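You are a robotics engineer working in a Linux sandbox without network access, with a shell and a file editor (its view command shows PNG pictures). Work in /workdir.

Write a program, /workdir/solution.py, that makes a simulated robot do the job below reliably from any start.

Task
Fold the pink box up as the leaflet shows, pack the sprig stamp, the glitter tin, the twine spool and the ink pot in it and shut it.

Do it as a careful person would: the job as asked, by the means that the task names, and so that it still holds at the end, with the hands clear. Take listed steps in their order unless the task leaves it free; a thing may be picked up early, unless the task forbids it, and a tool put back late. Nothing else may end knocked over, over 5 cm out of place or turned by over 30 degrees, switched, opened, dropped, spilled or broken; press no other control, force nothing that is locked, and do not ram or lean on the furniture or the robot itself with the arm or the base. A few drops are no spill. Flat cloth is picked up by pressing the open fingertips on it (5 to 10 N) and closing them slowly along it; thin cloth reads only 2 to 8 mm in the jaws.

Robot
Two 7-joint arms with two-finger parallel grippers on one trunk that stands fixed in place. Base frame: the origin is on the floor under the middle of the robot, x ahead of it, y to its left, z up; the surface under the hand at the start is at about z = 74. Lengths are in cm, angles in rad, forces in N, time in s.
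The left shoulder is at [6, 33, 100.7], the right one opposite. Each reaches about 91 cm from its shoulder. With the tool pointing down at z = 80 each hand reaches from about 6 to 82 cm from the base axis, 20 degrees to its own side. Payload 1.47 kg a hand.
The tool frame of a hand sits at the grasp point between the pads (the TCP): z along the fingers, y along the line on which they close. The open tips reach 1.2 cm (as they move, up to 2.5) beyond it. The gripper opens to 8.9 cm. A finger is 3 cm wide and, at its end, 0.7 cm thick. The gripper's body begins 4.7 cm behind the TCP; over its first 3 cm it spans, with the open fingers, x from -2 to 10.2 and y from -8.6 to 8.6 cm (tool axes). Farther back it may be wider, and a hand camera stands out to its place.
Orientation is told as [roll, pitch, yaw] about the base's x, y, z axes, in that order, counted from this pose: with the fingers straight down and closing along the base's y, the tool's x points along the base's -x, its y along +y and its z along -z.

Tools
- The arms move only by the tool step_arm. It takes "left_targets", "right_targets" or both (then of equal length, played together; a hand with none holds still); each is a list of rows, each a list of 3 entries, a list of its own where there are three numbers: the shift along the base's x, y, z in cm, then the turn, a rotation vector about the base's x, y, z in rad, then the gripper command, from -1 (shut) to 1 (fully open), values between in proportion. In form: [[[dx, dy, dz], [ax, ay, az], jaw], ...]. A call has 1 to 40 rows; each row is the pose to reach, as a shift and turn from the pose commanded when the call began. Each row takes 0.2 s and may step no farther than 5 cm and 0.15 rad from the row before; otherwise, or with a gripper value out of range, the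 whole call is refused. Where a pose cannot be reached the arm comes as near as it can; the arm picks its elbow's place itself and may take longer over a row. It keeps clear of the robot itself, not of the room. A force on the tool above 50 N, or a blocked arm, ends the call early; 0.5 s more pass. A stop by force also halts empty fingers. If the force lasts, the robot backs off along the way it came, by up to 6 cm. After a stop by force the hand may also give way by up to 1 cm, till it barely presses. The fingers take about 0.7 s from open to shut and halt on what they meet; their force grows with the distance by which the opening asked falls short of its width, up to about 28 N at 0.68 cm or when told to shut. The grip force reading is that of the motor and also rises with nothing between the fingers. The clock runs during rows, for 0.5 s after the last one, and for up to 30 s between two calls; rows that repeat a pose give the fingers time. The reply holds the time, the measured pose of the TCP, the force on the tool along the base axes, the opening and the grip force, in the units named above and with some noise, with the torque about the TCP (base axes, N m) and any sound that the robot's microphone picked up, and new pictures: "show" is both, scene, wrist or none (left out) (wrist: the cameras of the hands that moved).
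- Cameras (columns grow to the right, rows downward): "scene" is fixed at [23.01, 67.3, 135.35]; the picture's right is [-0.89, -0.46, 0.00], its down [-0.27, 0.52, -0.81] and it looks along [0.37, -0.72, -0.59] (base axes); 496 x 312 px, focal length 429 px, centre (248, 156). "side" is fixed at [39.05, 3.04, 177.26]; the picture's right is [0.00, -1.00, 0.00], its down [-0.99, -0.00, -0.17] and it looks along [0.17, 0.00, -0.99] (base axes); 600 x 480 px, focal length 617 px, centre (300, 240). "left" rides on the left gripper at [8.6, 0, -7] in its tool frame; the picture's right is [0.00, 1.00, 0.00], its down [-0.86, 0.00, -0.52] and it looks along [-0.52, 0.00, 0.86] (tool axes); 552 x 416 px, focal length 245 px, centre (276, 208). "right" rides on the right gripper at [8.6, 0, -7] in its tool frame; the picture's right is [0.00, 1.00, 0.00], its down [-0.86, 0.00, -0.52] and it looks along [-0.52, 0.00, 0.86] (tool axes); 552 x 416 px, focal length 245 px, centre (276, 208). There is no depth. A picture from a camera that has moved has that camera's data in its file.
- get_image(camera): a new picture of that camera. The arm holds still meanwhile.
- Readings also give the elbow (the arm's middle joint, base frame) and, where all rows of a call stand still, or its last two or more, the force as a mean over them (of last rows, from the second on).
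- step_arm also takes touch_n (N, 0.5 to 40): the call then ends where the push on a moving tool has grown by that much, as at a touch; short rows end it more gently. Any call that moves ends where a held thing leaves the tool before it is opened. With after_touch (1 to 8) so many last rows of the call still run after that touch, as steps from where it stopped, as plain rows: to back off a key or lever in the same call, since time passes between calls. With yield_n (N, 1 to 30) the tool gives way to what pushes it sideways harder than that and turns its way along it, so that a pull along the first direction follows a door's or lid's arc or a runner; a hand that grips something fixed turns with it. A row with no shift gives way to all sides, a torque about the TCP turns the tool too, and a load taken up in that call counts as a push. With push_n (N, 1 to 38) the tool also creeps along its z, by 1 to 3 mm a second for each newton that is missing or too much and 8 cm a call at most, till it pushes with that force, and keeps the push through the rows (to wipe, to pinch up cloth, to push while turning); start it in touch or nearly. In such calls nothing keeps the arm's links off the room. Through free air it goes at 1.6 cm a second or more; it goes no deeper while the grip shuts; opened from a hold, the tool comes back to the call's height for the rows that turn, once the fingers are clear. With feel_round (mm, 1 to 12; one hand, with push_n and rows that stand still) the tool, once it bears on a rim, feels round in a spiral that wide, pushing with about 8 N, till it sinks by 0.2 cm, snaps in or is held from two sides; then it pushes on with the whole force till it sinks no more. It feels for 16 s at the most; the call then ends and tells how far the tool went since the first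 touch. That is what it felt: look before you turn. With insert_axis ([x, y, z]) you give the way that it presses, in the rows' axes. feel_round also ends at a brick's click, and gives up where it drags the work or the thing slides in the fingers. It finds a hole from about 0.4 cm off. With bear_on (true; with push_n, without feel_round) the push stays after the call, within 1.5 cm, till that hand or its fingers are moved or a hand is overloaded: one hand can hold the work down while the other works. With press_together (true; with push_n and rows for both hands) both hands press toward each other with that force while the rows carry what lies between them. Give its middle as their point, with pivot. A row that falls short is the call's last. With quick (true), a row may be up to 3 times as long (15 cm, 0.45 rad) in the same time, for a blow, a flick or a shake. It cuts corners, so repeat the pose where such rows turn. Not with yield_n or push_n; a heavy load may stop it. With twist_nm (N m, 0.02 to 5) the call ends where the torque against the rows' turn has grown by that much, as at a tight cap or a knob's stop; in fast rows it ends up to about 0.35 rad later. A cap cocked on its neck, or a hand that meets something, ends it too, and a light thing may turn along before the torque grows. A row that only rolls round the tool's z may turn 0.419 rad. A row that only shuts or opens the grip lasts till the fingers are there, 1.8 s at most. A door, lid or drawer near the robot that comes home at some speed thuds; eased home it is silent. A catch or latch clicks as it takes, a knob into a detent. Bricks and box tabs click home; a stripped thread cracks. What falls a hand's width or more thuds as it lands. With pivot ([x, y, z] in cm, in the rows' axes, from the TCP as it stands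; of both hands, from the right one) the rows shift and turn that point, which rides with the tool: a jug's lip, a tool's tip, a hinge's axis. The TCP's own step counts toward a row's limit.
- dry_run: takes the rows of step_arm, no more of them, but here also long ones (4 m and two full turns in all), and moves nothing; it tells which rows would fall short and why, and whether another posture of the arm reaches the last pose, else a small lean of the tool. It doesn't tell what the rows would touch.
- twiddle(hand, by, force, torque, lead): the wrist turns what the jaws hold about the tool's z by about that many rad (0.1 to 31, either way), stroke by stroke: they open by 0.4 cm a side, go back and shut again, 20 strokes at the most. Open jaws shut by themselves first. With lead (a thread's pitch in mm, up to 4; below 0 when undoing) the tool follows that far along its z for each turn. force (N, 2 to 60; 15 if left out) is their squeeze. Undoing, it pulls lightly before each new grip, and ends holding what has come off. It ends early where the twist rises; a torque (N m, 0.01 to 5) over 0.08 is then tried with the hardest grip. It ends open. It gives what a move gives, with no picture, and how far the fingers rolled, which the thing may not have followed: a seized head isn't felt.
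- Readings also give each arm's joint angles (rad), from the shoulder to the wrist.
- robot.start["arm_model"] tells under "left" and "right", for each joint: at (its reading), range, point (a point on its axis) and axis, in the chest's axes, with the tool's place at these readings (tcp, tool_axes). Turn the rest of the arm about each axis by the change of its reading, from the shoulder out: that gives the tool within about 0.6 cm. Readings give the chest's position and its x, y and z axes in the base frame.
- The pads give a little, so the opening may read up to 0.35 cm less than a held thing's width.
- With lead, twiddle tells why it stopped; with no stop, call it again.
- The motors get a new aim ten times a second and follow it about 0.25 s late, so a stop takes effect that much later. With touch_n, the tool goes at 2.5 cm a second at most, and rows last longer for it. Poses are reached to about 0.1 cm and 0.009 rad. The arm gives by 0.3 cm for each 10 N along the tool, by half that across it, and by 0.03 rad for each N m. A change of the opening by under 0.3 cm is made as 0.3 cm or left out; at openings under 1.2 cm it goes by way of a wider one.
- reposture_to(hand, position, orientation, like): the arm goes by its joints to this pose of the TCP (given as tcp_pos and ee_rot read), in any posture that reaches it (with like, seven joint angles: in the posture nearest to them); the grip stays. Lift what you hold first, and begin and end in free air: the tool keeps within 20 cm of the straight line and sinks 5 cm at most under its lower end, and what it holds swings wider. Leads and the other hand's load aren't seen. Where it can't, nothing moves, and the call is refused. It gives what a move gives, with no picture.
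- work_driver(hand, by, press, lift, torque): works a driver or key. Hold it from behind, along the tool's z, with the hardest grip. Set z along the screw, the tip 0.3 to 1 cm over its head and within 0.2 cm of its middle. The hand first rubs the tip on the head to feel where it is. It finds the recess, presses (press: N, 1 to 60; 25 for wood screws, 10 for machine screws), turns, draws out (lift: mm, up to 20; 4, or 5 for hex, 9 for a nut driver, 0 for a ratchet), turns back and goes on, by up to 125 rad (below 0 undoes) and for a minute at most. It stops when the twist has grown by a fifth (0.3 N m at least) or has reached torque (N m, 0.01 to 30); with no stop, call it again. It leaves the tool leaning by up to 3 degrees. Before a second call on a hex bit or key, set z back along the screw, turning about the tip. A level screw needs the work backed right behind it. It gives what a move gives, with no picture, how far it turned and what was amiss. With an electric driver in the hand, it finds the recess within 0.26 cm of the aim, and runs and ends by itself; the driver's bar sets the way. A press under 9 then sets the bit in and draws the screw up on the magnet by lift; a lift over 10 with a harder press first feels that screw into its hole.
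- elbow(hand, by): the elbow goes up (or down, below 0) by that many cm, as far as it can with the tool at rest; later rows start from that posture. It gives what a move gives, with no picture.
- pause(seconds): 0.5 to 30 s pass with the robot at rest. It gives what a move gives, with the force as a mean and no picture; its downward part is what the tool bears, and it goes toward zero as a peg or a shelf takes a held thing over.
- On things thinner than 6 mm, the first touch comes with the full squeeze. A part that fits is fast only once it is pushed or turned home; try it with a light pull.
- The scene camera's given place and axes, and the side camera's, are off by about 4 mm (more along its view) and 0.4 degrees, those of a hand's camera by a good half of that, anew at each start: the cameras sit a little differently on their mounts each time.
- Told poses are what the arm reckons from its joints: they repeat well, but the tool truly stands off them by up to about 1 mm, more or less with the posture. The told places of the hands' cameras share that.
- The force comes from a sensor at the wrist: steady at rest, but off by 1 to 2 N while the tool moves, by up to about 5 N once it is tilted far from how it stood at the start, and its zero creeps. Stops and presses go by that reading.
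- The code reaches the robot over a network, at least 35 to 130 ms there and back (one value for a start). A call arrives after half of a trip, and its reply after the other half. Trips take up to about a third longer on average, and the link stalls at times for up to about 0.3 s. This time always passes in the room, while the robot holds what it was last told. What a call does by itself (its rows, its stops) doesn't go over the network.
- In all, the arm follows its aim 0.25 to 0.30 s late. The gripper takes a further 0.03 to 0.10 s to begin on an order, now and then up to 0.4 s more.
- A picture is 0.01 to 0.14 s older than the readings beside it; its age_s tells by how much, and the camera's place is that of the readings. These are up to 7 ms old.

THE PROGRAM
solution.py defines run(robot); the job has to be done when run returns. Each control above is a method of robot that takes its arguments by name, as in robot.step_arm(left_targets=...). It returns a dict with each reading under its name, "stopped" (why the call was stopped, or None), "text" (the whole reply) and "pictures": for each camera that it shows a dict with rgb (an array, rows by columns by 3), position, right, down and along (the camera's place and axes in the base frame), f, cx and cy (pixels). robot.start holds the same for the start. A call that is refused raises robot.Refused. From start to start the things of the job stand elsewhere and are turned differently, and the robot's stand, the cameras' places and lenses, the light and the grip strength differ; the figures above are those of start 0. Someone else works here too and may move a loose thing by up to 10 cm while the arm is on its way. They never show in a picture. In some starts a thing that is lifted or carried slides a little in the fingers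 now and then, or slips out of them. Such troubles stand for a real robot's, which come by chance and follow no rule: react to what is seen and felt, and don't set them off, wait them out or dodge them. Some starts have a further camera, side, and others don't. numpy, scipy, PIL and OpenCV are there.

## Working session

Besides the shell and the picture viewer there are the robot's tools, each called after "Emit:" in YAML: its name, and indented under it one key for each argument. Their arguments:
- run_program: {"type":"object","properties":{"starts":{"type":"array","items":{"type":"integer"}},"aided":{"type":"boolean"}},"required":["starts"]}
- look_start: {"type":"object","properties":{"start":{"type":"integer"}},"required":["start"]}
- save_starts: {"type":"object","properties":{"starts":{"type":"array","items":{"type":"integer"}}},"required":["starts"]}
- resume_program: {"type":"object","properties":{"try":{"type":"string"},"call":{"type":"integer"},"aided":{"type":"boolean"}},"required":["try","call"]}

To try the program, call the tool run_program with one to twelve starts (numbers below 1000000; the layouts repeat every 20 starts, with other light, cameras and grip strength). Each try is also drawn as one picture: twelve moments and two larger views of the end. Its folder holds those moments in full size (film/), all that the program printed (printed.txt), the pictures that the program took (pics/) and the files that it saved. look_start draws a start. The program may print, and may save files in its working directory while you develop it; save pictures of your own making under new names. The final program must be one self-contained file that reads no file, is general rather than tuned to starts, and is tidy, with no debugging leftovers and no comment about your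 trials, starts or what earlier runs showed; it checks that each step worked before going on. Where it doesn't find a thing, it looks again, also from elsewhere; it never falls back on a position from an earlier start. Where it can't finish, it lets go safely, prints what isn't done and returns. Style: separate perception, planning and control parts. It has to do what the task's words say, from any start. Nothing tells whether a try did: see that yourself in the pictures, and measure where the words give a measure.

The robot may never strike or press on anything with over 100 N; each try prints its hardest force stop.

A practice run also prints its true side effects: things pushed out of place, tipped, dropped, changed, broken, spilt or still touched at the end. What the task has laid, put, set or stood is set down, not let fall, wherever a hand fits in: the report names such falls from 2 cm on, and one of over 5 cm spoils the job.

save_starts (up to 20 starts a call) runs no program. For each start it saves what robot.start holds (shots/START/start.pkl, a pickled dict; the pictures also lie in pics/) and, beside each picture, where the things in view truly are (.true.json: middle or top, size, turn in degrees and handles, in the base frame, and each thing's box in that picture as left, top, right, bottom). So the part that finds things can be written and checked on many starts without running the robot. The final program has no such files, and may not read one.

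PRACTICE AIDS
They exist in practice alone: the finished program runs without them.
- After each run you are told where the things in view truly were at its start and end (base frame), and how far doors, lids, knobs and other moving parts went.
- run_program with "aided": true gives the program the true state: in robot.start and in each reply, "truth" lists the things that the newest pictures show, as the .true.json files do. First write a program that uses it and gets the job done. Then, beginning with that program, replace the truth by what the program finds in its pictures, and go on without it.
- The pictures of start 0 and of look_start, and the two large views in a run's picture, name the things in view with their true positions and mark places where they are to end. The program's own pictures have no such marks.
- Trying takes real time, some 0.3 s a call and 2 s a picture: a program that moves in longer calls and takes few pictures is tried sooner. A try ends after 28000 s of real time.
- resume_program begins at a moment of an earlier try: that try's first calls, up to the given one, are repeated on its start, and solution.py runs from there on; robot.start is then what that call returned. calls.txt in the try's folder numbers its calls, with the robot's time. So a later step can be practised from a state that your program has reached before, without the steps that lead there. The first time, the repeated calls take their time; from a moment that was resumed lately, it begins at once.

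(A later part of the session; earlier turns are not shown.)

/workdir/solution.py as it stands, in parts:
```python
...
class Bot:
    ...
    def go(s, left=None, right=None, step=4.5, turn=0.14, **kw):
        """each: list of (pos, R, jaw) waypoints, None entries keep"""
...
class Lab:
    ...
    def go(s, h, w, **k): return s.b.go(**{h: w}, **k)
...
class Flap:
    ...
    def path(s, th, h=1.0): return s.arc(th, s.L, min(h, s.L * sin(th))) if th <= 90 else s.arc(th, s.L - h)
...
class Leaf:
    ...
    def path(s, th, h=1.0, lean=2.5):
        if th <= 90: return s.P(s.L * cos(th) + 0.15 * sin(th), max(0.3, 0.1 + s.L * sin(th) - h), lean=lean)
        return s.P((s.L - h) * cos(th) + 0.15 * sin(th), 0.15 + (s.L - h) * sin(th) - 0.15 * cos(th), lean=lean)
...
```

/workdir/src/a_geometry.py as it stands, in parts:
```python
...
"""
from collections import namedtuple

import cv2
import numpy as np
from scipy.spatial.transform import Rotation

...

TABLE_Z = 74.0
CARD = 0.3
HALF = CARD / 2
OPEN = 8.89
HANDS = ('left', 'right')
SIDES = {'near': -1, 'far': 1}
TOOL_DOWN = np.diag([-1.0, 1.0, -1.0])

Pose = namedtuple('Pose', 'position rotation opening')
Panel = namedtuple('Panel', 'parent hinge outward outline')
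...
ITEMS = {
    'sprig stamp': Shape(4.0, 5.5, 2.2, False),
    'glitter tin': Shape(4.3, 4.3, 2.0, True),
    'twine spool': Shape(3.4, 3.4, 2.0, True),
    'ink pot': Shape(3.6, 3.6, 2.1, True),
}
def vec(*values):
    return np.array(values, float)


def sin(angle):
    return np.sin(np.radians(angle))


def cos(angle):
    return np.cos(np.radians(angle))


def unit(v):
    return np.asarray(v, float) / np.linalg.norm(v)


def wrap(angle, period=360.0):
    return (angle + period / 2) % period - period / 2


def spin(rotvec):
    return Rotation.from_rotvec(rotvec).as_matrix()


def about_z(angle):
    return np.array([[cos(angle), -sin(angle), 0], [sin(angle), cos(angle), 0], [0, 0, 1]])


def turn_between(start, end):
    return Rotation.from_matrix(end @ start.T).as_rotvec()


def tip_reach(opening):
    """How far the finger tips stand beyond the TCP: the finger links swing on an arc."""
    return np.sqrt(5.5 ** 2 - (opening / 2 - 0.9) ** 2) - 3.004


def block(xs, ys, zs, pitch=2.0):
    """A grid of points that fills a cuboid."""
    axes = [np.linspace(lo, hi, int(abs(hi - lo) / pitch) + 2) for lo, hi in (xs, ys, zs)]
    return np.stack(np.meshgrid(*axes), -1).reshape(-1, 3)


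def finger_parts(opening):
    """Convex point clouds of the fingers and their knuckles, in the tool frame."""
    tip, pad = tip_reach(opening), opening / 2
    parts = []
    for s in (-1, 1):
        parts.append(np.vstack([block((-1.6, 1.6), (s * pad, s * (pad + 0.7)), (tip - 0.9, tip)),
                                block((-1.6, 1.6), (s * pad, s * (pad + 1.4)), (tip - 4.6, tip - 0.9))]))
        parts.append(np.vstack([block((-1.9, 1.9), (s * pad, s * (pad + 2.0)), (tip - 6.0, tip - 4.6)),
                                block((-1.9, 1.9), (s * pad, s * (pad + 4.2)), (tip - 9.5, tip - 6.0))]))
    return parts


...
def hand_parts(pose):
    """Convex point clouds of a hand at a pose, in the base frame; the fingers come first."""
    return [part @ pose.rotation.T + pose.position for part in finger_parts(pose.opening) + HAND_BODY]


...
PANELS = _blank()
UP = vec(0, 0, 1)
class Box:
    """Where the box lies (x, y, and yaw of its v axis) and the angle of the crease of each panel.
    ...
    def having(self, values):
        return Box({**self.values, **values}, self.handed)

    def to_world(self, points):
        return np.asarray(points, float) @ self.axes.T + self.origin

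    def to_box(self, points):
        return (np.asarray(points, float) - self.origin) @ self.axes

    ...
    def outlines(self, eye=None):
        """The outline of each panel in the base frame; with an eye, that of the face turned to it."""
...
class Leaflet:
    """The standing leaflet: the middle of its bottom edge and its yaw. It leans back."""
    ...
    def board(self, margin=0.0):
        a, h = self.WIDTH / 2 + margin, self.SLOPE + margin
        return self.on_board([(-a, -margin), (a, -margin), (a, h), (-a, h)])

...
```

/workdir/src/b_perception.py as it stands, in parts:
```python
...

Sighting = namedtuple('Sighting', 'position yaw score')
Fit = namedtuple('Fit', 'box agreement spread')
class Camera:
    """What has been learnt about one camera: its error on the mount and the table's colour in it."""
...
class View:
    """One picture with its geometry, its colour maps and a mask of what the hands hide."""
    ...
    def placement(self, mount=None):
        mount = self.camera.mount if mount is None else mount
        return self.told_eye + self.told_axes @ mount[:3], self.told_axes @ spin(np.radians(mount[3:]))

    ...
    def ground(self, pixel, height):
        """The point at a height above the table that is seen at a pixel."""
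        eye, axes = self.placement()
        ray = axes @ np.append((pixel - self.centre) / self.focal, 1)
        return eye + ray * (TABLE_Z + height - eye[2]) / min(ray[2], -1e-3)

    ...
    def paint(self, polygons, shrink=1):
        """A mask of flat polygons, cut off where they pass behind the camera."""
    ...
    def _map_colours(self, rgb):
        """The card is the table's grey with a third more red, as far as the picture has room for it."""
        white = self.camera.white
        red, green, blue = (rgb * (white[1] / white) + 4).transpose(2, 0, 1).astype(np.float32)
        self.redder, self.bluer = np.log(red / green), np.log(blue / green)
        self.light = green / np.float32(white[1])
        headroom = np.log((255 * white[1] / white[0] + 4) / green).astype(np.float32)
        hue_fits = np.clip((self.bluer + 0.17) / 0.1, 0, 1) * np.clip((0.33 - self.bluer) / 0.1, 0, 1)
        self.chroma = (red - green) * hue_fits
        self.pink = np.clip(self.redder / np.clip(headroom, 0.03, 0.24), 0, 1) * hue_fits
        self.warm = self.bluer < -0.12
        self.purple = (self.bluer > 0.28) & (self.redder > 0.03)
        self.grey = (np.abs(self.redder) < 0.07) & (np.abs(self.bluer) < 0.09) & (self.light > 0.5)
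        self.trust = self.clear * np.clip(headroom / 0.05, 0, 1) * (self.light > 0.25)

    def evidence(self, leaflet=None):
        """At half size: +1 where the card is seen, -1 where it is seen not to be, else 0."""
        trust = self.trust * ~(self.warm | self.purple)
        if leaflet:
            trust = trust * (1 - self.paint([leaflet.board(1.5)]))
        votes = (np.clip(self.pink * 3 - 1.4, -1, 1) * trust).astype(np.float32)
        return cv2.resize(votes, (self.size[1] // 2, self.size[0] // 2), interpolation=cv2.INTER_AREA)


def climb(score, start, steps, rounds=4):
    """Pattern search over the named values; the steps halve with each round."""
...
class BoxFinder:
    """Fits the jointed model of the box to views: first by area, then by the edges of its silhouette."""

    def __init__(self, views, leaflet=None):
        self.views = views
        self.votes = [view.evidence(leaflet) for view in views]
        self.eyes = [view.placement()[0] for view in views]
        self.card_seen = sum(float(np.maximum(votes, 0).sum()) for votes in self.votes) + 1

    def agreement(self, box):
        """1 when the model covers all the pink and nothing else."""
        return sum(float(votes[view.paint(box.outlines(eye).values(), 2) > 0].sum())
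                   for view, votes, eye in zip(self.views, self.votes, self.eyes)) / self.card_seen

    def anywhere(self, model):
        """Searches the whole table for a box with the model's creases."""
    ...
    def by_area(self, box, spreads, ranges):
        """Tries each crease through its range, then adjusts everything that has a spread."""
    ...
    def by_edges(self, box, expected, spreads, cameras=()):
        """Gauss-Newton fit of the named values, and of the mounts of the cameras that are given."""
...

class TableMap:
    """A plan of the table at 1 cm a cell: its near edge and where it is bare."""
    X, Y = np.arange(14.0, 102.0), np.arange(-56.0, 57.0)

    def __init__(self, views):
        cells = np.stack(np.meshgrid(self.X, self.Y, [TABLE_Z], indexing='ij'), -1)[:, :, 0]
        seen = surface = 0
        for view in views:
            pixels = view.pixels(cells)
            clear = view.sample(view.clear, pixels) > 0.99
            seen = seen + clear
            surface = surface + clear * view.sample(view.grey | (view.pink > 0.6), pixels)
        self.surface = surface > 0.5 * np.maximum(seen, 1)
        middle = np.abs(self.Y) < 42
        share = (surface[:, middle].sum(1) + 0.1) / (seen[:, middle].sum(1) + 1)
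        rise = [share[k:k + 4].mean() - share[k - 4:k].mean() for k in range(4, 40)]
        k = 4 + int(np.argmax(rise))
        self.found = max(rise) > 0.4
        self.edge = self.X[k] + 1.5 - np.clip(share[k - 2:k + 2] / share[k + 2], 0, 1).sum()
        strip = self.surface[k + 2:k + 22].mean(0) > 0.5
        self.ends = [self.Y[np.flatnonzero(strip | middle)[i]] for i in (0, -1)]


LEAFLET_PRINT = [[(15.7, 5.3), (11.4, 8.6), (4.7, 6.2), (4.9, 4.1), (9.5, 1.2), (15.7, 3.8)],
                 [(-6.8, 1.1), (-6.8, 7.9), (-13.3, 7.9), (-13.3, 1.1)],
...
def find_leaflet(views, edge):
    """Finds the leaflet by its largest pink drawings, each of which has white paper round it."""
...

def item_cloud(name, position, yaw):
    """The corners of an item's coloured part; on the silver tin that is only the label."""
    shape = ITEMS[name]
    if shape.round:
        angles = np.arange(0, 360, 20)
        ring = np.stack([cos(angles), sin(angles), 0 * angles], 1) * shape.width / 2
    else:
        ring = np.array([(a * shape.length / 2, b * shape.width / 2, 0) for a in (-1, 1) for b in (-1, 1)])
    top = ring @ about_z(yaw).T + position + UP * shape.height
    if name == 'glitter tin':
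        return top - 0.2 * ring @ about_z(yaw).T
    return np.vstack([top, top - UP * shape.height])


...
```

View /workdir/v/m.png

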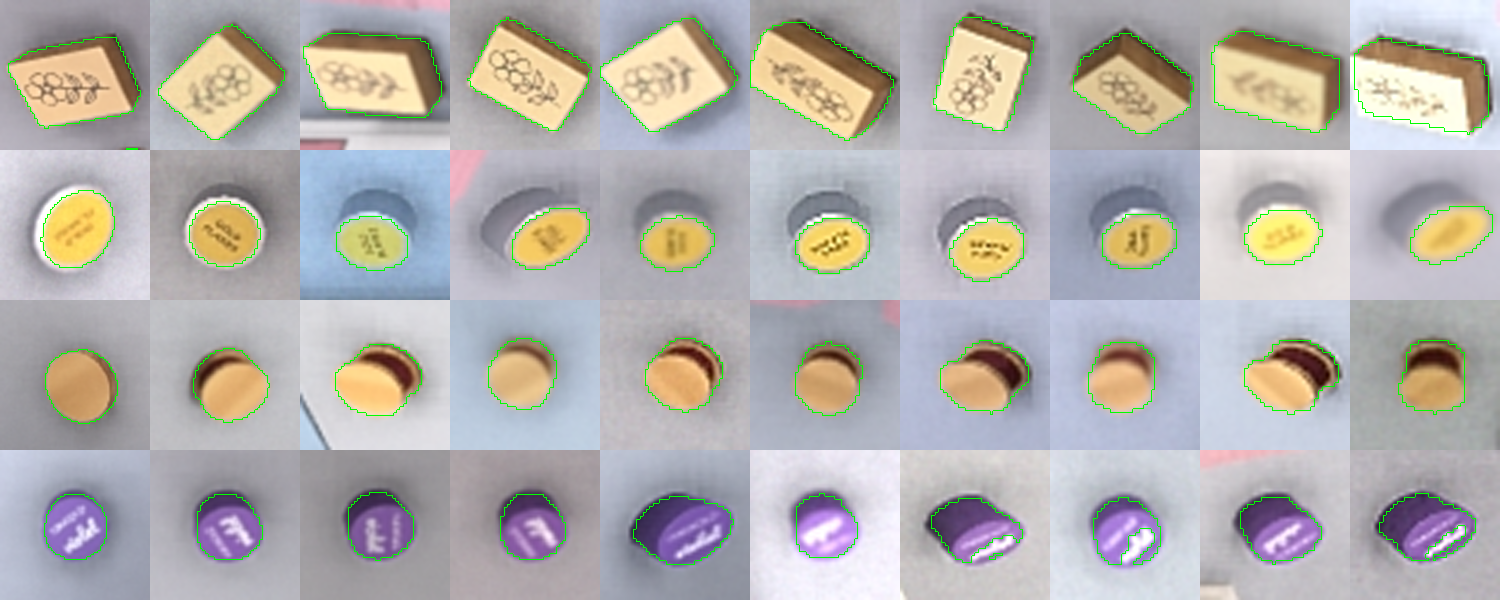

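```bash
cd /workdir; grep -h -o "stopped: .*" runs/*/printed.txt | sed 's/[0-9.]\+/N/g' | sort | uniq -c | sort -rn | cut -c1-300; grep -h -o "short .*" runs/*/printed.txt | cut -c1-300 | head -5; grep -h -o "heard[^|]*" runs/*/printed.txt | sort | uniq -c; head -5 runs/049*/calls.txt | cut -c1-300; ls runs/049*; grep -h -A25 "^time_s" runs/036*/printed.txt | cut -c1-200 | head -30
```

```text
      8 stopped: stopped in row N (left hand): the force on the tool passed its limit at N N (the readings are from after the stop); the commanded pose is now the measured one
      2 stopped: stopped in row N (right hand): the force on the tool changed by as much as was asked; the commanded pose now lies on the row's line, as far along as the tool got
      2 stopped: stopped in row N (left hand): the held thing left the tool; the commanded pose is now the measured one
      2 stopped: stopped in row N (left hand): the force on the tool changed by as much as was asked; the commanded pose now lies on the row's line, as far along as the tool got
      1 stopped: stopped in row N (right hand): the held thing left the tool; the commanded pose is now the measured one
      1 stopped: stopped in row N (right hand): the force on the tool passed its limit at N N (the readings are from after the stop); the commanded pose is now the measured one
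short left [ 44.99  17.24 100.79] [ 45.  14. 100.] right hand out of reach, approached as far as the arm can: row 11 (row 11: joint 2, 7 at its end (1 is at the shoulder); short by 0.7 cm and 0.052 rad) | left joints allow a turn about the tool's z of: [1.222, -5.76] | right joints allow a turn abou
short right [ 44.96  -8.65 105.83] [ 45.  -3. 106.] right hand out of reach, approached as far as the arm can: row 11 (row 11: joint 2, 7 at its end (1 is at the shoulder); short by 0.7 cm and 0.052 rad) | left joints allow a turn about the tool's z of: [1.222, -5.76] | right joints allow a turn abo
short by 0.7 cm and 0.052 rad)
short left [41.47 12.55 87.61] [40.96 10.57 75.74] left hand out of reach, approached as far as the arm can: row 11 (row 11: joint 7 at its end (1 is at the shoulder); short by 1.9 cm and 0.14 rad)
short left [41.46 12.6  87.56] [42.22 10.43 76.98] left hand out of reach, approached as far as the arm can: row 1 (row 1: joint 7 at its end (1 is at the shoulder); short by 4.0 cm and 0.087 rad)
      1 heard: click, click
1 3.1 s step_arm
2 5.8 s step_arm
3 8.0 s step_arm
4 9.6 s step_arm
5 11.3 s step_arm
calls.txt
cap.pkl
cap.png
end.pkl
end.png
film
film.png
flap100.pkl
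flap100.png
flap90.pkl
flap90.png
h-2.pkl
h-2.png
h-4.pkl
h-4.png
h0.pkl
h0.png
h3.pkl
h3.png
h7.pkl
h7.png
in11.pkl
in11.png
in15.pkl
in15.png
log.jsonl
off.pkl
off.png
pics
pre.pkl
pre.png
printed.txt
rel.pkl
rel.png
seat.pkl
seat.png
solution.py
time_s: 303.6
left_tcp_pos: [50.33, 13.91, 84.53]
left_ee_rot: [0.0, -0.002, -0.093]
left_wrist_force: [0.1, 0.7, 0.4]
left_moment: [-0.11, 0.02, -0.01]
left_opening: 0.0
left_grasp_force: 22.5
left_joint angles: [-0.637, 0.436, 1.101, 2.136, -0.518, 0.866, -2.457]
left_elbow: [20.49, 37.9, 126.21]
right_tcp_pos: [48.13, -18.71, 89.21]
right_ee_rot: [0.004, 0.002, 1.478]
right_wrist_force: [0.1, 0.5, 0.1]
right_moment: [-0.07, 0.01, 0.0]
right_opening: 8.87
right_grasp_force: 0.1
right_joint angles: [0.099, 0.016, 0.229, 2.25, -0.005, 0.88, 1.993]
right_elbow: [11.38, -31.29, 129.91]
left joints allow a turn about the tool's z of: [0.873, -5.76]
chest position: [-0.02, 0.02, 100.7]
chest axes: [[1.0, 0.0, 0.0], [0.0, 1.0, 0.0], [0.0, 0.0, 1.0]]
```

```bash
cd /workdir; for r in 020 022 035 036; do echo "== $r"; cut -c1-200 runs/${r}_*/printed.txt | grep -v "^left\|^right\|^chest\|^truth" | sed 's/[RL]\(back\|front\)_ear=9[0-9] //g' | head -32; done
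```

```text
== 020
hold tip [-0.03  7.08  0.4 ] f [-1.3  0.5 16.7] other [ 0.   0.2 -0.1] 
     | box [ 0.  -0.1  0.1] 174.0 0
edge d 5.75 z 0.05 fo 4.5 fz 0.9 other [-1.6  0.8 18.2] 
lifted d 4.69 z 3.30 fo 3.7 fz 1.7 other [-1.3  1.  18.3] 
fold d -4.16 z 2.44 fo 0.2 fz 0.6 other [-1.2  0.9 18.3] 
     | box [-0.1  0.1  0.1] 174.0 0
edge d 5.84 z 0.08 fo 4.7 fz 0.4 other [-1.4  0.9 18.3] 
lifted d 4.75 z 3.38 fo 3.1 fz 1.4 other [-1.4  1.2 18.4] 
fold d -4.08 z 2.43 fo 0.5 fz 0.3 other [-1.3  1.1 18.2] 
hold tip [ 0.03 -6.98  0.44] f [-0.4  1.  17. ] other [-0.1 -0.1  0. ] 
    | box [-0.2  1.   0.2] 174.0 0
edge d 5.22 z 0.02 fo 2.5 fz 0.4 other [-0.5  1.  17.1] 
lifted d 4.21 z 2.97 fo 1.7 fz 0.5 other [-0.3  0.7 17.2] 
fold d -3.57 z 2.20 fo 0.6 fz 0.8 other [-0.4  0.5 17.4] 
    | box [-0.1 -0.   0.2] 174.0 0
edge d 5.20 z 0.03 fo 4.0 fz 3.1 other [-0.2  0.4 17.3] 
edge d 5.15 z 0.02 fo 3.8 fz 1.6 other [-0.4  0.1 17.5] 
lifted d 4.32 z 2.84 fo 3.1 fz 0.8 other [-0.5  0.3 17.5] 
fold d -3.69 z 2.20 fo 0.0 fz 0.9 other [-0.6 -0.1 17.6] 
    | box [-0.2 -0.6  0.2] 175.0 0
== 022
hold tip [-0.11  6.    0.44] f [-0.4 -1.9 21.8] other [ 0.3 -0.2  0.1] 
    | box [0.1 0.  0.1] 175.0 0
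side tip [ 5.41 -7.87  4.23] f [1.1 0.1 5.2] other [-0.5 -1.  22. ] 
    Lside=53 | box [-0.1  0.   0.1] 175.0 0
side tip [-5.29 -7.79  4.35] f [-0.2 -0.6  4.1] other [ 0.3 -1.  22. ] 
    Rside=89 Lside=53 | box [0.2 0.1 0.1] 174.0 0
    Rside=90 Lside=53 | box [0.2 0.1 0.1] 174.0 0
L on tip [-0.32  7.82  4.53] f [0.  0.  5.5] m [-0.   -0.32  0.01] 
L on tip [-0.45  7.78  4.43] f [-2.1  0.9 11.6] m [ 0.01 -0.6   0.07] 
L on tip [-0.51  7.74  4.36] f [-3.   2.3 14.6] m [-0.04 -0.79  0.17] 
F off tip [-0.53  7.73  4.34] f [-3.2  1.8 14.3] m [-0.03 -0.72  0.14] 
    Rside=92 Lside=53 | box [-0.  -0.1  0.1] 174.0 0
side tip [ 3.93 -7.82  4.38] f [0.7 0.3 5. ] other [-2.7  1.1 13.6] 
    Rside=92 Lside=86 | box [ 0.1 -0.1  0.1] 174.0 0
L level tip [-0.47  7.68  3.41] f [-4.7  0.2 24.8] m [-0.06 -0.8   0.04] 
F off tip [-0.46  7.69  3.39] f [-4.5  0.2 24.8] m [-0.04 -0.82  0.02] 
    Rside=92 Lside=92 | box [ 0.1 -0.1  0.1] 174.0 0
    Rside=92 Lside=92 | box [ 0.1 -0.1  0.1] 174.0 0
== 035
    inner_wall=48 Lback_ear=89 wall_top=48 front_wall=51 Rside=92 Lside=92 | box [-0.   0.   0.1] 175.0 0
pushed B [ 0.   -2.72  6.15] w 6.23 f [ 0.4 -3.3 -0.4] grip 1.3 L [-2.6 -0.1 22. ] 
    inner_wall=48 wall_top=48 front_wall=86 Rside=92 Lside=92 | box [0.1 0.1 0.2] 175.0 0
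(62, 62) B [ 0.01 -4.86  3.4 ] w 3.48 f [ 0.2 -1.8  2.2] grip 0.8 L [-2.3 -0.3 21.7] 
    wall_top=64 inner_wall=59 front_wall=88 Rside=92 Lside=92 | box [0.1 0.1 0.1] 175.0 0
(79, 79) B [ 0.12 -6.04  2.08] w 2.2 f [ 0.1 -2.   4.7] grip 2.4 L [-2.3 -0.3 21.7] 
    wall_top=73 inner_wall=83 front_wall=89 Rside=92 Lside=92 | box [0.1 0.1 0.1] 175.0 0
  stopped: stopped in row 4 (left hand): the held thing left the tool; the commanded pose is now the measured one
2.0 B [ 0.06 -6.24  1.79] w 2.03 f [ 0.4 -0.8  0.4] grip 2.6 L [ 0.2 -0.   4.9] stopped in row 4 (left hand): the held thing left the tool; the commanded pose is now the measured one
    wall_top=74 inner_wall=86 front_wall=89 Rside=89 Lside=88 | box [0.1 0.1 0.1] 175.0 0
1.6 B [ 0.06 -6.63  1.75] w 1.63 f [-0.5 -1.2  3.9] grip 2.1 L [-0.2 -0.2  5. ] 
    wall_top=77 inner_wall=90 front_wall=89 Rside=89 Lside=88 | box [0.1 0.1 0.1] 175.0 0
1.25 B [ 0.08 -6.71  1.73] w 1.56 f [0.3 2.  2.5] grip 8.0 L [ 0.3 -0.3  5.1] 
    wall_top=77 inner_wall=92 front_wall=89 Rside=89 Lside=88 | box [0.1 0.1 0.1] 175.0 0
0.6 B [ 0.09 -7.16  1.76] w 1.04 f [-0.9  0.4  5.1] grip 15.0 L [ 0.1 -0.2  4.9] 
    wall_top=70 inner_wall=109 front_wall=90 Rside=89 Lside=88 | box [0.1 0.1 0.1] 175.0 0
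    wall_top=72 inner_wall=107 front_wall=90 Rside=89 Lside=88 | box [0.1 0.1 0.1] 175.0 0
    wall_top=72 inner_wall=107 front_wall=90 Lback_ear=89 Rside=88 Lside=88 | box [-0.   0.1  0.1] 175.0 0
== 036
    wall_top=72 inner_wall=107 front_wall=90 Lback_ear=89 Rside=88 Lside=88 | box [-0.   0.   0.1] 175.0 0
3 tip [ 0.   -7.5   4.98] f [-1.3 -1.4  4. ] other [0.  0.  0.1] 
    wall_top=72 inner_wall=106 front_wall=90 Rside=88 Lside=88 Lback_ear=89 | box [-0.   0.   0.2] 175.0 0
8 tip [ 0.01 -7.48  4.94] f [-1.  -0.8  7.5] other [-0.  -0.1  0. ] 
    wall_top=74 inner_wall=104 front_wall=90 Rside=88 Lside=88 Lback_ear=89 | box [-0.   0.   0.2] 175.0 0
14 tip [-0.02 -7.44  4.88] f [ 0.9  0.1 11.8] other [0.  0.  0.1] heard: click, click
    wall_top=80 inner_wall=99 front_wall=90 Rside=89 Lside=89 Lback_ear=89 | box [-0.   0.   0.2] 175.0 0
20 tip [-0.02 -7.45  4.87] f [ 0.8 -0.7 16.4] other [ 0.   0.  -0.1] 
    wall_top=80 inner_wall=99 front_wall=90 Rside=89 Lside=89 Lback_ear=89 | box [-0.   0.   0.2] 175.0 0
28 tip [-0.02 -7.43  4.83] f [-0.3 -0.7 23.4] other [-0.  -0.3  0.1] 
    wall_top=83 inner_wall=96 front_wall=90 Rside=89 Lside=89 Lback_ear=89 | box [-0.   0.   0.2] 175.0 0
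  short left [50.96 13.4  81.16] [50.33 13.89 79.53] 
36 tip [-0.03 -7.41  4.74] f [ 0.8  0.1 29.7] other [-0.  -0.2  0.1] 
    wall_top=90 inner_wall=89 front_wall=90 Rside=89 Lside=89 Lback_ear=89 | box [-0.   0.   0.2] 175.0 0
  short left [50.33 13.91 84.53] [50.96 13.4  86.16] 
    wall_top=90 inner_wall=89 front_wall=89 Rside=89 Lside=89 | box [-0.7 -0.3  0.2] 175.0 0
time_s: 303.6
```

```bash
cd /workdir; python3 - <<'E'
import re
p='src/a_geometry.py'; s=open(p).read()
s=s.replace("Pose = namedtuple('Pose', 'position rotation opening')","Pose = namedtuple('Pose', 'position rotation opening load', defaults=[None])")
s=s.replace("from collections import namedtuple\n\nimport cv2\nimport numpy as np\n","import re\nfrom collections import namedtuple\n\nimport cv2\nimport numpy as np\nfrom scipy.spatial import cKDTree\n")
s=s.replace("TABLE_Z = 74.0\n","TABLE_Z = 74.0\nTABLE_DEPTH = 59.0\n")
s=s.replace("HANDS = ('left', 'right')","HANDS = {'left': 1, 'right': -1}")
s+='''

class Room(namedtuple('Room', 'edge right left leaflet')):
    """The x of the table's near edge, the y of its two ends, and the leaflet. A wall stands behind."""

    def on_table(self, point, margin=0.0):
        return (self.edge + margin < point[0] < self.edge + TABLE_DEPTH - margin
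                and self.right + margin < point[1] < self.left - margin)

    def distance(self, points):
        return np.minimum(self.leaflet.distance(points), self.edge + TABLE_DEPTH - np.atleast_2d(points)[:, 0])

    def backdrop(self):
        """The upright faces behind the work, as polygons."""
        wall = [(self.edge + TABLE_DEPTH, y, TABLE_Z + z) for y, z in ((-200, 0), (200, 0), (200, 99), (-200, 99))]
        return [self.leaflet.board(1.0), np.array(wall)]
'''
open(p,'w').write(s)
p='src/b_perception.py'; s=open(p).read()
s=s.replace("Sighting = namedtuple('Sighting', 'position yaw score')","Item = namedtuple('Item', 'name position yaw score')")
s=s.replace('''    def evidence(self, leaflet=None):
        """At half size: +1 where the card is seen, -1 where it is seen not to be, else 0."""
        trust = self.trust * ~(self.warm | self.purple)
        if leaflet:
            trust = trust * (1 - self.paint([leaflet.board(1.5)]))
''','''    def evidence(self, room):
        """At half size: +1 where the card is seen, -1 where it is seen not to be, else 0."""
        trust = self.trust * ~(self.warm | self.purple) * (1 - self.paint(room.backdrop()))
''')
s=s.replace("def __init__(self, views, leaflet=None):","def __init__(self, views, room):").replace("view.evidence(leaflet)","view.evidence(room)")
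a=s.index('class TableMap'); b=s.index('LEAFLET_PRINT =')
s=s[:a]+'''def find_room(views):
    """Finds the table's edges in a plan of 1 cm cells, and then the leaflet. None if either is not seen."""
    xs, ys = np.arange(14.0, 80.0), np.arange(-60.0, 61.0)
    cells = np.stack(np.meshgrid(xs, ys, [TABLE_Z], indexing='ij'), -1)[:, :, 0]
    seen = surface = 0
    for view in views:
        pixels = view.pixels(cells)
        clear = view.sample(view.clear, pixels) > 0.99
        seen = seen + clear
        surface = surface + clear * view.sample(view.grey | (view.pink > 0.6), pixels)
    middle = np.abs(ys) < 40
    share = (surface[:, middle].sum(1) + 0.1) / (seen[:, middle].sum(1) + 1)
    rise = [share[k:k + 4].mean() - share[k - 4:k].mean() for k in range(4, 40)]
    if max(rise) < 0.4:
        return None
    k = 4 + int(np.argmax(rise))
    edge = xs[k] + 1.5 - np.clip(share[k - 2:k + 2] / share[k + 2], 0, 1).sum()
    across = ys[middle | (surface[k + 2:k + 22].sum(0) > 0.5 * seen[k + 2:k + 22].sum(0))]
    leaflet = find_leaflet(views, edge)
    return leaflet and Room(edge, across[0], across[-1], leaflet)


'''+s[b:]
a=s.index('def item_cloud')
s=s[:a]+'''class ItemFinder:
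    """Finds the items by their colour and tells them apart by hue and silhouette."""
    HUES = {'sprig stamp': (0.15, 0.6), 'glitter tin': (-0.2, 0.4), 'twine spool': (0.5, 2.0)}
    COLOURED = {'sprig stamp': (1.0, 0.0), 'glitter tin': (0.92, 1.0), 'twine spool': (1.0, 0.0),
                'ink pot': (1.0, 0.45)}

    def __init__(self, view, room):
        self.view, self.room = view, room
        self.allowed = view.clear & (view.paint([room.leaflet.board(0.3)]) == 0)

    def find(self):
        view, items = self.view, []
        for colour, names in ((view.purple, ['ink pot']), (view.warm, list(self.HUES))):
            mask = cv2.morphologyEx((colour & self.allowed).astype(np.uint8), cv2.MORPH_OPEN, np.ones((2, 2)))
            mask = cv2.morphologyEx(mask, cv2.MORPH_CLOSE, np.ones((5, 5)))
            count, labels, stats, _ = cv2.connectedComponentsWithStats(mask)
            for label in np.flatnonzero(stats[1:, cv2.CC_STAT_AREA] > 30) + 1:
                items.append(self._identify((labels == label) & colour, names))
        return [item for item in items if item and item.score > 0.45]

    def _identify(self, blob, names):
        view = self.view
        hull = cv2.convexHull(np.argwhere(blob)[:, ::-1].astype(np.float32))
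        eye, axes = view.placement()
        spot = view.ground(np.argwhere(blob).mean(0)[::-1], 1.2)
        area = cv2.contourArea(hull) * ((spot - eye) @ axes[:, 2] / view.focal) ** 2
        if not (3 < area < 90 and self.room.on_table(spot, 0.5)):
            return None
        filled = cv2.fillConvexPoly(np.zeros(view.size, np.uint8), hull.astype(np.int32), 1)
        rim = cv2.dilate(filled, np.ones((9, 9))) > cv2.dilate(filled, np.ones((5, 5)))
        if (view.warm & self.allowed)[rim].mean() > 0.4:
            return None
        unclipped = blob & ~view.clipped
        sample = unclipped if unclipped.sum() > 0.15 * blob.sum() else blob
        hue = np.median(view.redder[sample]) / np.median(-view.bluer[sample])
        item = max((self._match(name, hull, spot, hue) for name in names), key=lambda match: match.score)
        return item._replace(score=item.score * self.allowed[rim].mean())

    def _match(self, name, hull, spot, hue):
        shape, (share, bottom) = ITEMS[name], self.COLOURED[name]
        levels = [UP * shape.height * bottom, UP * shape.height]
        area = cv2.contourArea(hull)

        def overlap(place):
            ring = share * footprint(shape, place['yaw']) + vec(place['x'], place['y'], TABLE_Z)
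            model = cv2.convexHull(self.view.pixels(np.vstack([ring + z for z in levels])).astype(np.float32))
            common = cv2.intersectConvexConvex(hull, model)[0]
            return common / (area + cv2.contourArea(model) - common)

        steps = {'x': 0.6, 'y': 0.6, **({} if shape.round else {'yaw': 10.0})}
        starts = [{'x': spot[0], 'y': spot[1], 'yaw': yaw} for yaw in range(0, 1 if shape.round else 180, 15)]
        place, score = climb(overlap, max(starts, key=overlap), steps)
        low, high = self.HUES.get(name, (hue, hue))
        score -= min(0.3, 2 * max(low - hue, hue - high, 0))
        return Item(name, vec(place['x'], place['y'], TABLE_Z), place['yaw'], score)


def find_items(views, room):
    """The best sighting at each place, of four items at the most."""
    items = []
    for item in sorted((item for view in views for item in ItemFinder(view, room).find()), key=lambda i: -i.score):
        if all(np.linalg.norm(item.position - other.position) > 3.2 for other in items):
            items.append(item)
    return items[:len(ITEMS)]
'''
s=s.replace("        self.light = green / np.float32(white[1])\n","        self.light = green / np.float32(white[1])\n        self.clipped = rgb[..., 0] > 250\n")
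s=s.replace("count, labels, stats, _ =","_, labels, stats, _ =")
open(p,'w').write(s)
p='src/a_geometry.py'; s=open(p).read()
s=s.replace('''def finger_parts(''','''def footprint(shape, yaw):
    """Points round an item's foot; yaw is that of its long side."""
    if shape.round:
        ring = [(cos(a), sin(a), 0) for a in range(0, 360, 20)]
    else:
        ring = [(a, b, 0) for a in (-1, 0, 1) for b in (-1, 0, 1)]
    return np.array(ring) * (shape.length / 2, shape.width / 2, 0) @ about_z(yaw).T


def finger_parts(''')
open(p,'w').write(s)
E
cat > src/c_planning.py <<'E'


# ======================================================================================
# Planning: travel and the items
# ======================================================================================

Grasp = namedtuple('Grasp', 'yaw tilt width')


def heading(rotation, hand):
    """The tool's turn about the vertical, counted within the range of that hand's wrist."""
    _, _, z, w = Rotation.from_matrix(rotation @ TOOL_DOWN).as_quat()
    return HANDS[hand] * ((HANDS[hand] * np.degrees(2 * np.arctan2(z, w)) + 50) % 360 - 50)


def orientation(yaw, pitch=0.0):
    return about_z(yaw) @ spin((0, np.radians(pitch), 0)) @ TOOL_DOWN


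def between(hand, start, end):
    """A straight way to a pose that turns the wrist the way round that it can go."""
    yaws = [heading(pose.rotation, hand) for pose in (start, end)]
    leans = [turn_between(TOOL_DOWN, about_z(-yaw) @ pose.rotation) for yaw, pose in zip(yaws, (start, end))]
    count = 1 + int(max(abs(yaws[1] - yaws[0]) / 7.5, np.linalg.norm(end.position - start.position) / 3.5))
    return [Pose(start.position + (end.position - start.position) * t,
                 about_z(yaws[0] + (yaws[1] - yaws[0]) * t) @ spin(leans[0] + (leans[1] - leans[0]) * t) @ TOOL_DOWN,
                 end.opening) for t in np.arange(1, count + 1) / count]


def through(hand, poses):
    return [pose for start, end in zip(poses, poses[1:]) for pose in between(hand, start, end)]


def shifted(pose, shift):
    return pose._replace(position=pose.position + shift, load=None)


def at_height(pose, height):
    """The pose raised, where it is lower, to a height above the table."""
    return shifted(pose, UP * max(0.0, TABLE_Z + height - pose.position[2]))


def rest_pose(hand):
    """Out of the way, with the camera over the table's near edge and a view of that half of it."""
    return Pose(vec(40, 27 * HANDS[hand], TABLE_Z + 36), orientation(0, 8), OPEN)


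class Obstacles:
    """What a hand has to keep clear of."""

    def __init__(self, room, box, items=()):
        self.room = room
        shares = np.linspace(0, 1, 12)[:, None, None]
        clouds = []
        for outline in box.outlines().values():
            rim = (outline + (np.roll(outline, -1, 0) - outline) * shares).reshape(-1, 3)
            clouds += [outline.mean(0) + (rim - outline.mean(0)) * k for k in (1.0, 0.75, 0.5, 0.25)]
        for item in items:
            shape = ITEMS[item.name]
            clouds += [item.position + footprint(shape, item.yaw) + UP * shape.height * k for k in (0.5, 1.0)]
        points = np.vstack(clouds)
        self.tree = cKDTree(np.vstack([points[points[:, 2] > TABLE_Z + 0.5], np.zeros((1, 3))]))

    def clearance(self, poses):
        points = np.vstack([part for pose in poses for part in hand_parts(pose)])
        return min(self.room.distance(points).min(), self.tree.query(points, distance_upper_bound=5.0)[0].min())

    def clearest(self, ways, enough=2.0):
        """The first of the ways that is clear enough, or else the clearest."""
        def merit(way):
            return min(self.clearance(way), enough)

        best = max(ways[:1], key=merit)
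        return best if merit(best) >= enough else max(ways, key=merit)


def travel_path(hand, start, goal, obstacles):
    """Up, across and down to a pose, as low as is clear; where need be, in front of the leaflet."""
    front = obstacles.room.leaflet.origin[0] - 12
    ways = []
    for height in (12, 18, 26):
        top, over = at_height(start, height), at_height(goal, height)
        for detour in ([], [shifted(pose, vec(min(0.0, front - pose.position[0]), 0, 0)) for pose in (top, over)]):
            ways.append(through(hand, [top] + detour + [over]))
    way = obstacles.clearest(ways)
    lift = [at_height(start, way[0].position[2] - TABLE_Z)] if start.position[2] < TABLE_Z + 11 else []
    return lift + way + between(hand, way[-1], goal)


def grasp_pose(grasp, place, slack=0.0, height=0.0):
    """The hand round an item whose foot is at a place, the lowest finger corner just off the surface."""
    rotation = orientation(grasp.yaw, grasp.tilt)
    along = rotation[:, 2]
    tip = place + along * (1, 1, 0) + UP * (0.35 + 1.55 * abs(sin(grasp.tilt)) + height)
    return Pose(tip - along * tip_reach(grasp.width), rotation, float(np.clip(grasp.width + slack, 0, OPEN)))


def grasp_choices(hand, item, shoulder, obstacles):
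    """Grasps that keep clear, the upright ones first. A tilt leans the hand back toward its shoulder."""
    shape = ITEMS[item.name]
    bearing = np.degrees(np.arctan2(*(item.position - shoulder)[1::-1]))
    if shape.round:
        turns = [(bearing + 15 * k, shape.width) for k in range(24)]
    else:
        turns = [(item.yaw + 90 * k, shape.length if k % 2 else shape.width) for k in range(4)]
    choices = []
    for yaw, width in turns:
        facing = cos(yaw - bearing)
        twist = HANDS[hand] * (heading(orientation(yaw), hand) - bearing)
        for tilt in (0, 10, 20, 30, 40, 50) if abs(facing) > 0.7 else (0,):
            grasp = Grasp(yaw, -tilt * np.sign(facing), width)
            pose = grasp_pose(grasp, item.position, 2.4)
            if np.vstack(hand_parts(pose)[4:])[:, 2].min() > TABLE_Z + 1.5:
                room = min(obstacles.clearance([pose, shifted(pose, 6 * UP)]), 2.0)
                if room > 0.5:
                    cost = tilt + 8 * (2 - room) + abs(twist - 35) / 30 + 20 * (width > shape.width)
                    choices.append((cost, grasp))
    return [grasp for _, grasp in sorted(choices)]


def carry_path(hand, start, goal, obstacles):
    """A level way for a held item, which may go round by the near side of the table."""
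    room = obstacles.room
    ways = []
    for lane in (None, room.leaflet.origin[0] - 11, room.edge + 12, min(goal.position[0], start.position[0])):
        if lane is None:
            ways.append(between(hand, start, goal))
            continue
        first, second = (shifted(pose, vec(min(0.0, lane - pose.position[0]), 0, 0)) for pose in (start, goal))
        ways.append(through(hand, [start, first, second, goal]))
        ways.append(through(hand, [start, first._replace(rotation=goal.rotation), second, goal]))
        ways.append(through(hand, [start, first, second._replace(rotation=start.rotation), second, goal]))
    return obstacles.clearest(ways, 1.5)


BLANK_MIDDLE = 6.9
WORK_ZONE = [(-19, 19, -19, 39), (-11, 11, -22, 0), (-6, 6, -26, 45)]


def work_place(box, room):
    """The box square to the table, the blank midway between the hands and the near edge and the leaflet."""
    side = np.sign(sin(box['yaw']))
    strip = room.leaflet.origin[0] - room.edge
    return box.having({'x': room.edge + np.clip(0.46 * strip, 14.5, 16.5), 'y': -side * BLANK_MIDDLE,
                       'yaw': box['yaw'] + wrap(90 * side - box['yaw'])})


def slide_stages(box, goal):
    """The box on its way to a place: it turns about the blank's middle first, then it shifts."""
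    middle = box.to_world((0, BLANK_MIDDLE, 0))
    turned = []
    for yaw in np.linspace(box['yaw'], goal['yaw'], 2 + int(abs(goal['yaw'] - box['yaw']) / 4))[1:]:
        x, y, _ = middle - BLANK_MIDDLE * vec(cos(yaw), sin(yaw), 0)
        turned.append(box.having({'x': x, 'y': y, 'yaw': yaw}))
    start = turned[-1].origin
    count = 2 + int(np.linalg.norm(goal.origin - start) / 1.2)
    return turned + [goal.having({'x': x, 'y': y}) for x, y, _ in np.linspace(start, goal.origin, count)[1:]]


def room_to_spare(points, box, goal):
    """How far points on the table are from all that the blank sweeps and the hands need at its place."""
    def outside(local, u0, u1, v0, v1):
        u, v = local[..., 0], local[..., 1]
        return np.hypot(np.maximum(0, np.maximum(u0 - u, u - u1)), np.maximum(0, np.maximum(v0 - v, v - v1)))

    gaps = [outside(goal.to_box(points), *zone) for zone in WORK_ZONE]
    gaps += [outside(stage.to_box(points), *zone) for stage in [box] + slide_stages(box, goal)
             for zone in ((-13.6, 13.6, -14, 27.5), (-9, 9, -18.3, 32))]
    return np.min(gaps, 0)


def parking_places(hand, item, others, room, box, goal):
    """Free places on a hand's side of the table that it reaches upright, the best first."""
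    places = block((room.edge + 6, 66), HANDS[hand] * vec(15, 52), (TABLE_Z, TABLE_Z), 1.5)
    places = places[[room.on_table(place, 4.0) for place in places]]
    spare = np.minimum(room_to_spare(places, box, goal), room.distance(places) - 4)
    for other in others:
        spare = np.minimum(spare, np.linalg.norm(places - other.position, axis=1) - 5)
    cost = np.linalg.norm(places - item.position, axis=1) + 20 * np.maximum(0, 5 - spare)
    return places[np.argsort(cost)][spare[np.argsort(cost)] > 3]
E
cat > src/e_control.py <<'E'


# ======================================================================================
# Control
# ======================================================================================

class Setback(Exception):
    """A step did not go as planned; it may be tried again."""


class Arms:
    """Moves the hands along paths of absolute poses and keeps the readings."""
    JOINT_STIFFNESS = vec(1250, 1200, 750, 810)

    def __init__(self, robot):
        self.robot = robot
        self.model = robot.start['arm_model']
        self.readings = robot.start
        self.sounds = ''
        self.aim = {hand: self.pose(hand) for hand in HANDS}

    def pose(self, hand):
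        rotation = Rotation.from_euler('xyz', self.readings[hand + '_ee_rot']).as_matrix() @ TOOL_DOWN
        opening = float(np.clip(self.readings[hand + '_opening'], 0, OPEN))
        return Pose(vec(*self.readings[hand + '_tcp_pos']), rotation, opening)

    def force(self, hand):
        return vec(*self.readings[hand + '_wrist_force'])

    def shoulder(self, hand):
        return vec(*self.readings['chest position']) + self.model[hand]['point'][0]

    def give(self, hand):
        """How far the tool yields for each newton on it, from the springiness of the first four joints."""
        model, matrix, shift, joints = self.model[hand], np.eye(3), np.zeros(3), []
        for point, axis, zero, angle in zip(model['point'], model['axis'], model['at'],
                                            self.readings[hand + '_joint angles']):
            point, axis = matrix @ point + shift, unit(matrix @ axis)
            joints.append((point, axis))
            turn = spin(axis * (angle - zero))
            matrix, shift = turn @ matrix, turn @ (shift - point) + point
        tcp = matrix @ model['tcp'] + shift
        jacobian = np.array([np.cross(axis, tcp - point) for point, axis in joints[:4]]).T
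        return jacobian * (0.01 / self.JOINT_STIFFNESS) @ jacobian.T + 0.025 * np.eye(3)

    def strain(self, hand):
        """The force on the tool as told by how far it stands off its aim; it has no drift."""
        return np.linalg.solve(self.give(hand), self.pose(hand).position - self.aim[hand].position)

    def _note(self, reply):
        self.readings = reply
        self.sounds += ' '.join(re.findall(r'heard:.*', reply['text']))

    def _rows(self, paths):
        """Paths of equal length in steps that are allowed; an expected load is met by aiming into it."""
        rows, last = {hand: [] for hand in paths}, {hand: self.aim[hand] for hand in paths}
        give = {hand: self.give(hand) for hand in paths}
        for index in range(max(map(len, paths.values()))):
            goals = {hand: path[min(index, len(path) - 1)] for hand, path in paths.items()}
            goals = {hand: goal if goal.load is None else shifted(goal, -give[hand] @ goal.load)
                     for hand, goal in goals.items()}
            turns = {hand: turn_between(last[hand].rotation, goals[hand].rotation) for hand in paths}
            shifts = {hand: goals[hand].position - last[hand].position for hand in paths}
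            count = 1 + int(max(max(np.linalg.norm(shifts[hand]) / 4.5, np.linalg.norm(turns[hand]) / 0.145)
                                for hand in paths))
            for hand in paths:
                rows[hand] += [Pose(last[hand].position + shifts[hand] * t, spin(turns[hand] * t) @ last[hand].rotation,
                                    goals[hand].opening) for t in np.arange(1, count + 1) / count]
            last = goals
        return rows

    def _targets(self, rows):
        return {hand + '_targets': [[(pose.position - self.aim[hand].position).tolist(),
                                     turn_between(self.aim[hand].rotation, pose.rotation).tolist(),
                                     float(np.clip(pose.opening / 4.445 - 1, -1, 1))] for pose in poses]
                for hand, poses in rows.items()}

    def move_both(self, paths, touch=None, holding=False):
        """Plays the paths together. Returns whether they ended at a touch, where one is asked for."""
        rows = self._rows(paths)
        for _ in range(40):
            part = {hand: poses[:40] for hand, poses in rows.items()}
            self._note(self.robot.step_arm(**self._targets(part), **({'touch_n': touch} if touch else {})))
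            reason, before = self.readings['stopped'], dict(self.aim)
            if not reason:
                self.aim.update({hand: poses[-1] for hand, poses in part.items()})
                rows = {hand: poses[40:] for hand, poses in rows.items()}
                if not any(rows.values()):
                    return False
                continue
            for hand in HANDS:
                opening = part[hand][-1].opening if hand in part else before[hand].opening
                self.aim[hand] = self.pose(hand)._replace(opening=opening)
            if touch and 'as much as was asked' in reason:
                return True
            if holding or 'left the tool' not in reason:
                raise Setback(reason)
            done = int(re.search(r'row (\d+)', reason).group(1))
            rows = self._rows({hand: rows[hand][done - 1:] if hand in rows else [before[hand]] for hand in HANDS})
        raise Setback('the move was stopped again and again')

    def move(self, hand, path, **options):
        return self.move_both({hand: path}, **options)

    def glide(self, paths, holding=False):
        """A move through free air: the hands have to arrive, and their aim is trued to the readings."""
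        self.move_both({hand: path + path[-1:] for hand, path in paths.items()}, holding=holding)
        for hand in paths:
            pose, aim = self.pose(hand), self.aim[hand]
            off = np.linalg.norm(pose.position - aim.position)
            twisted = np.linalg.norm(turn_between(aim.rotation, pose.rotation))
            if off > 0.15 or twisted > 0.015:
                self.aim[hand] = pose._replace(opening=aim.opening)
            if off > 2.0 or twisted > 0.25:
                raise Setback(f'the {hand} hand fell short by {off:.1f} cm and {twisted:.2f} rad')

    def reaches(self, hand, path):
        """Whether the arm can follow a path from where it is."""
        coarse = path[:-1][::1 + len(path) // 36] + path[-1:]
        return 'short' not in self.robot.dry_run(**self._targets({hand: coarse}))['text']

    def wait(self, seconds):
        self._note(self.robot.pause(seconds=seconds))


class Eyes:
    """Takes pictures and turns them into views."""

    def __init__(self, robot, arms):
        self.robot, self.arms = robot, arms
        self.cameras = {name: Camera() for name in robot.start['pictures']}

    def view(self, name):
        picture = self.robot.get_image(camera=name)['pictures'][name]
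        return View(picture, self.cameras[name], self.arms.pose(name) if name in HANDS else None,
                    [self.arms.pose(hand) for hand in HANDS if hand != name])
E
cat > src/f_bench.py <<'E'


class Bench:
    """What is known about the table, and the moves and looks that all steps share."""
    SEARCH_POSES = [(52, 36, 34, 15, 0), (44, 16, 34, 0, -8), (56, 22, 30, 35, -10)]

    def __init__(self, robot):
        self.arms = Arms(robot)
        self.eyes = Eyes(robot, self.arms)
        self.room = None
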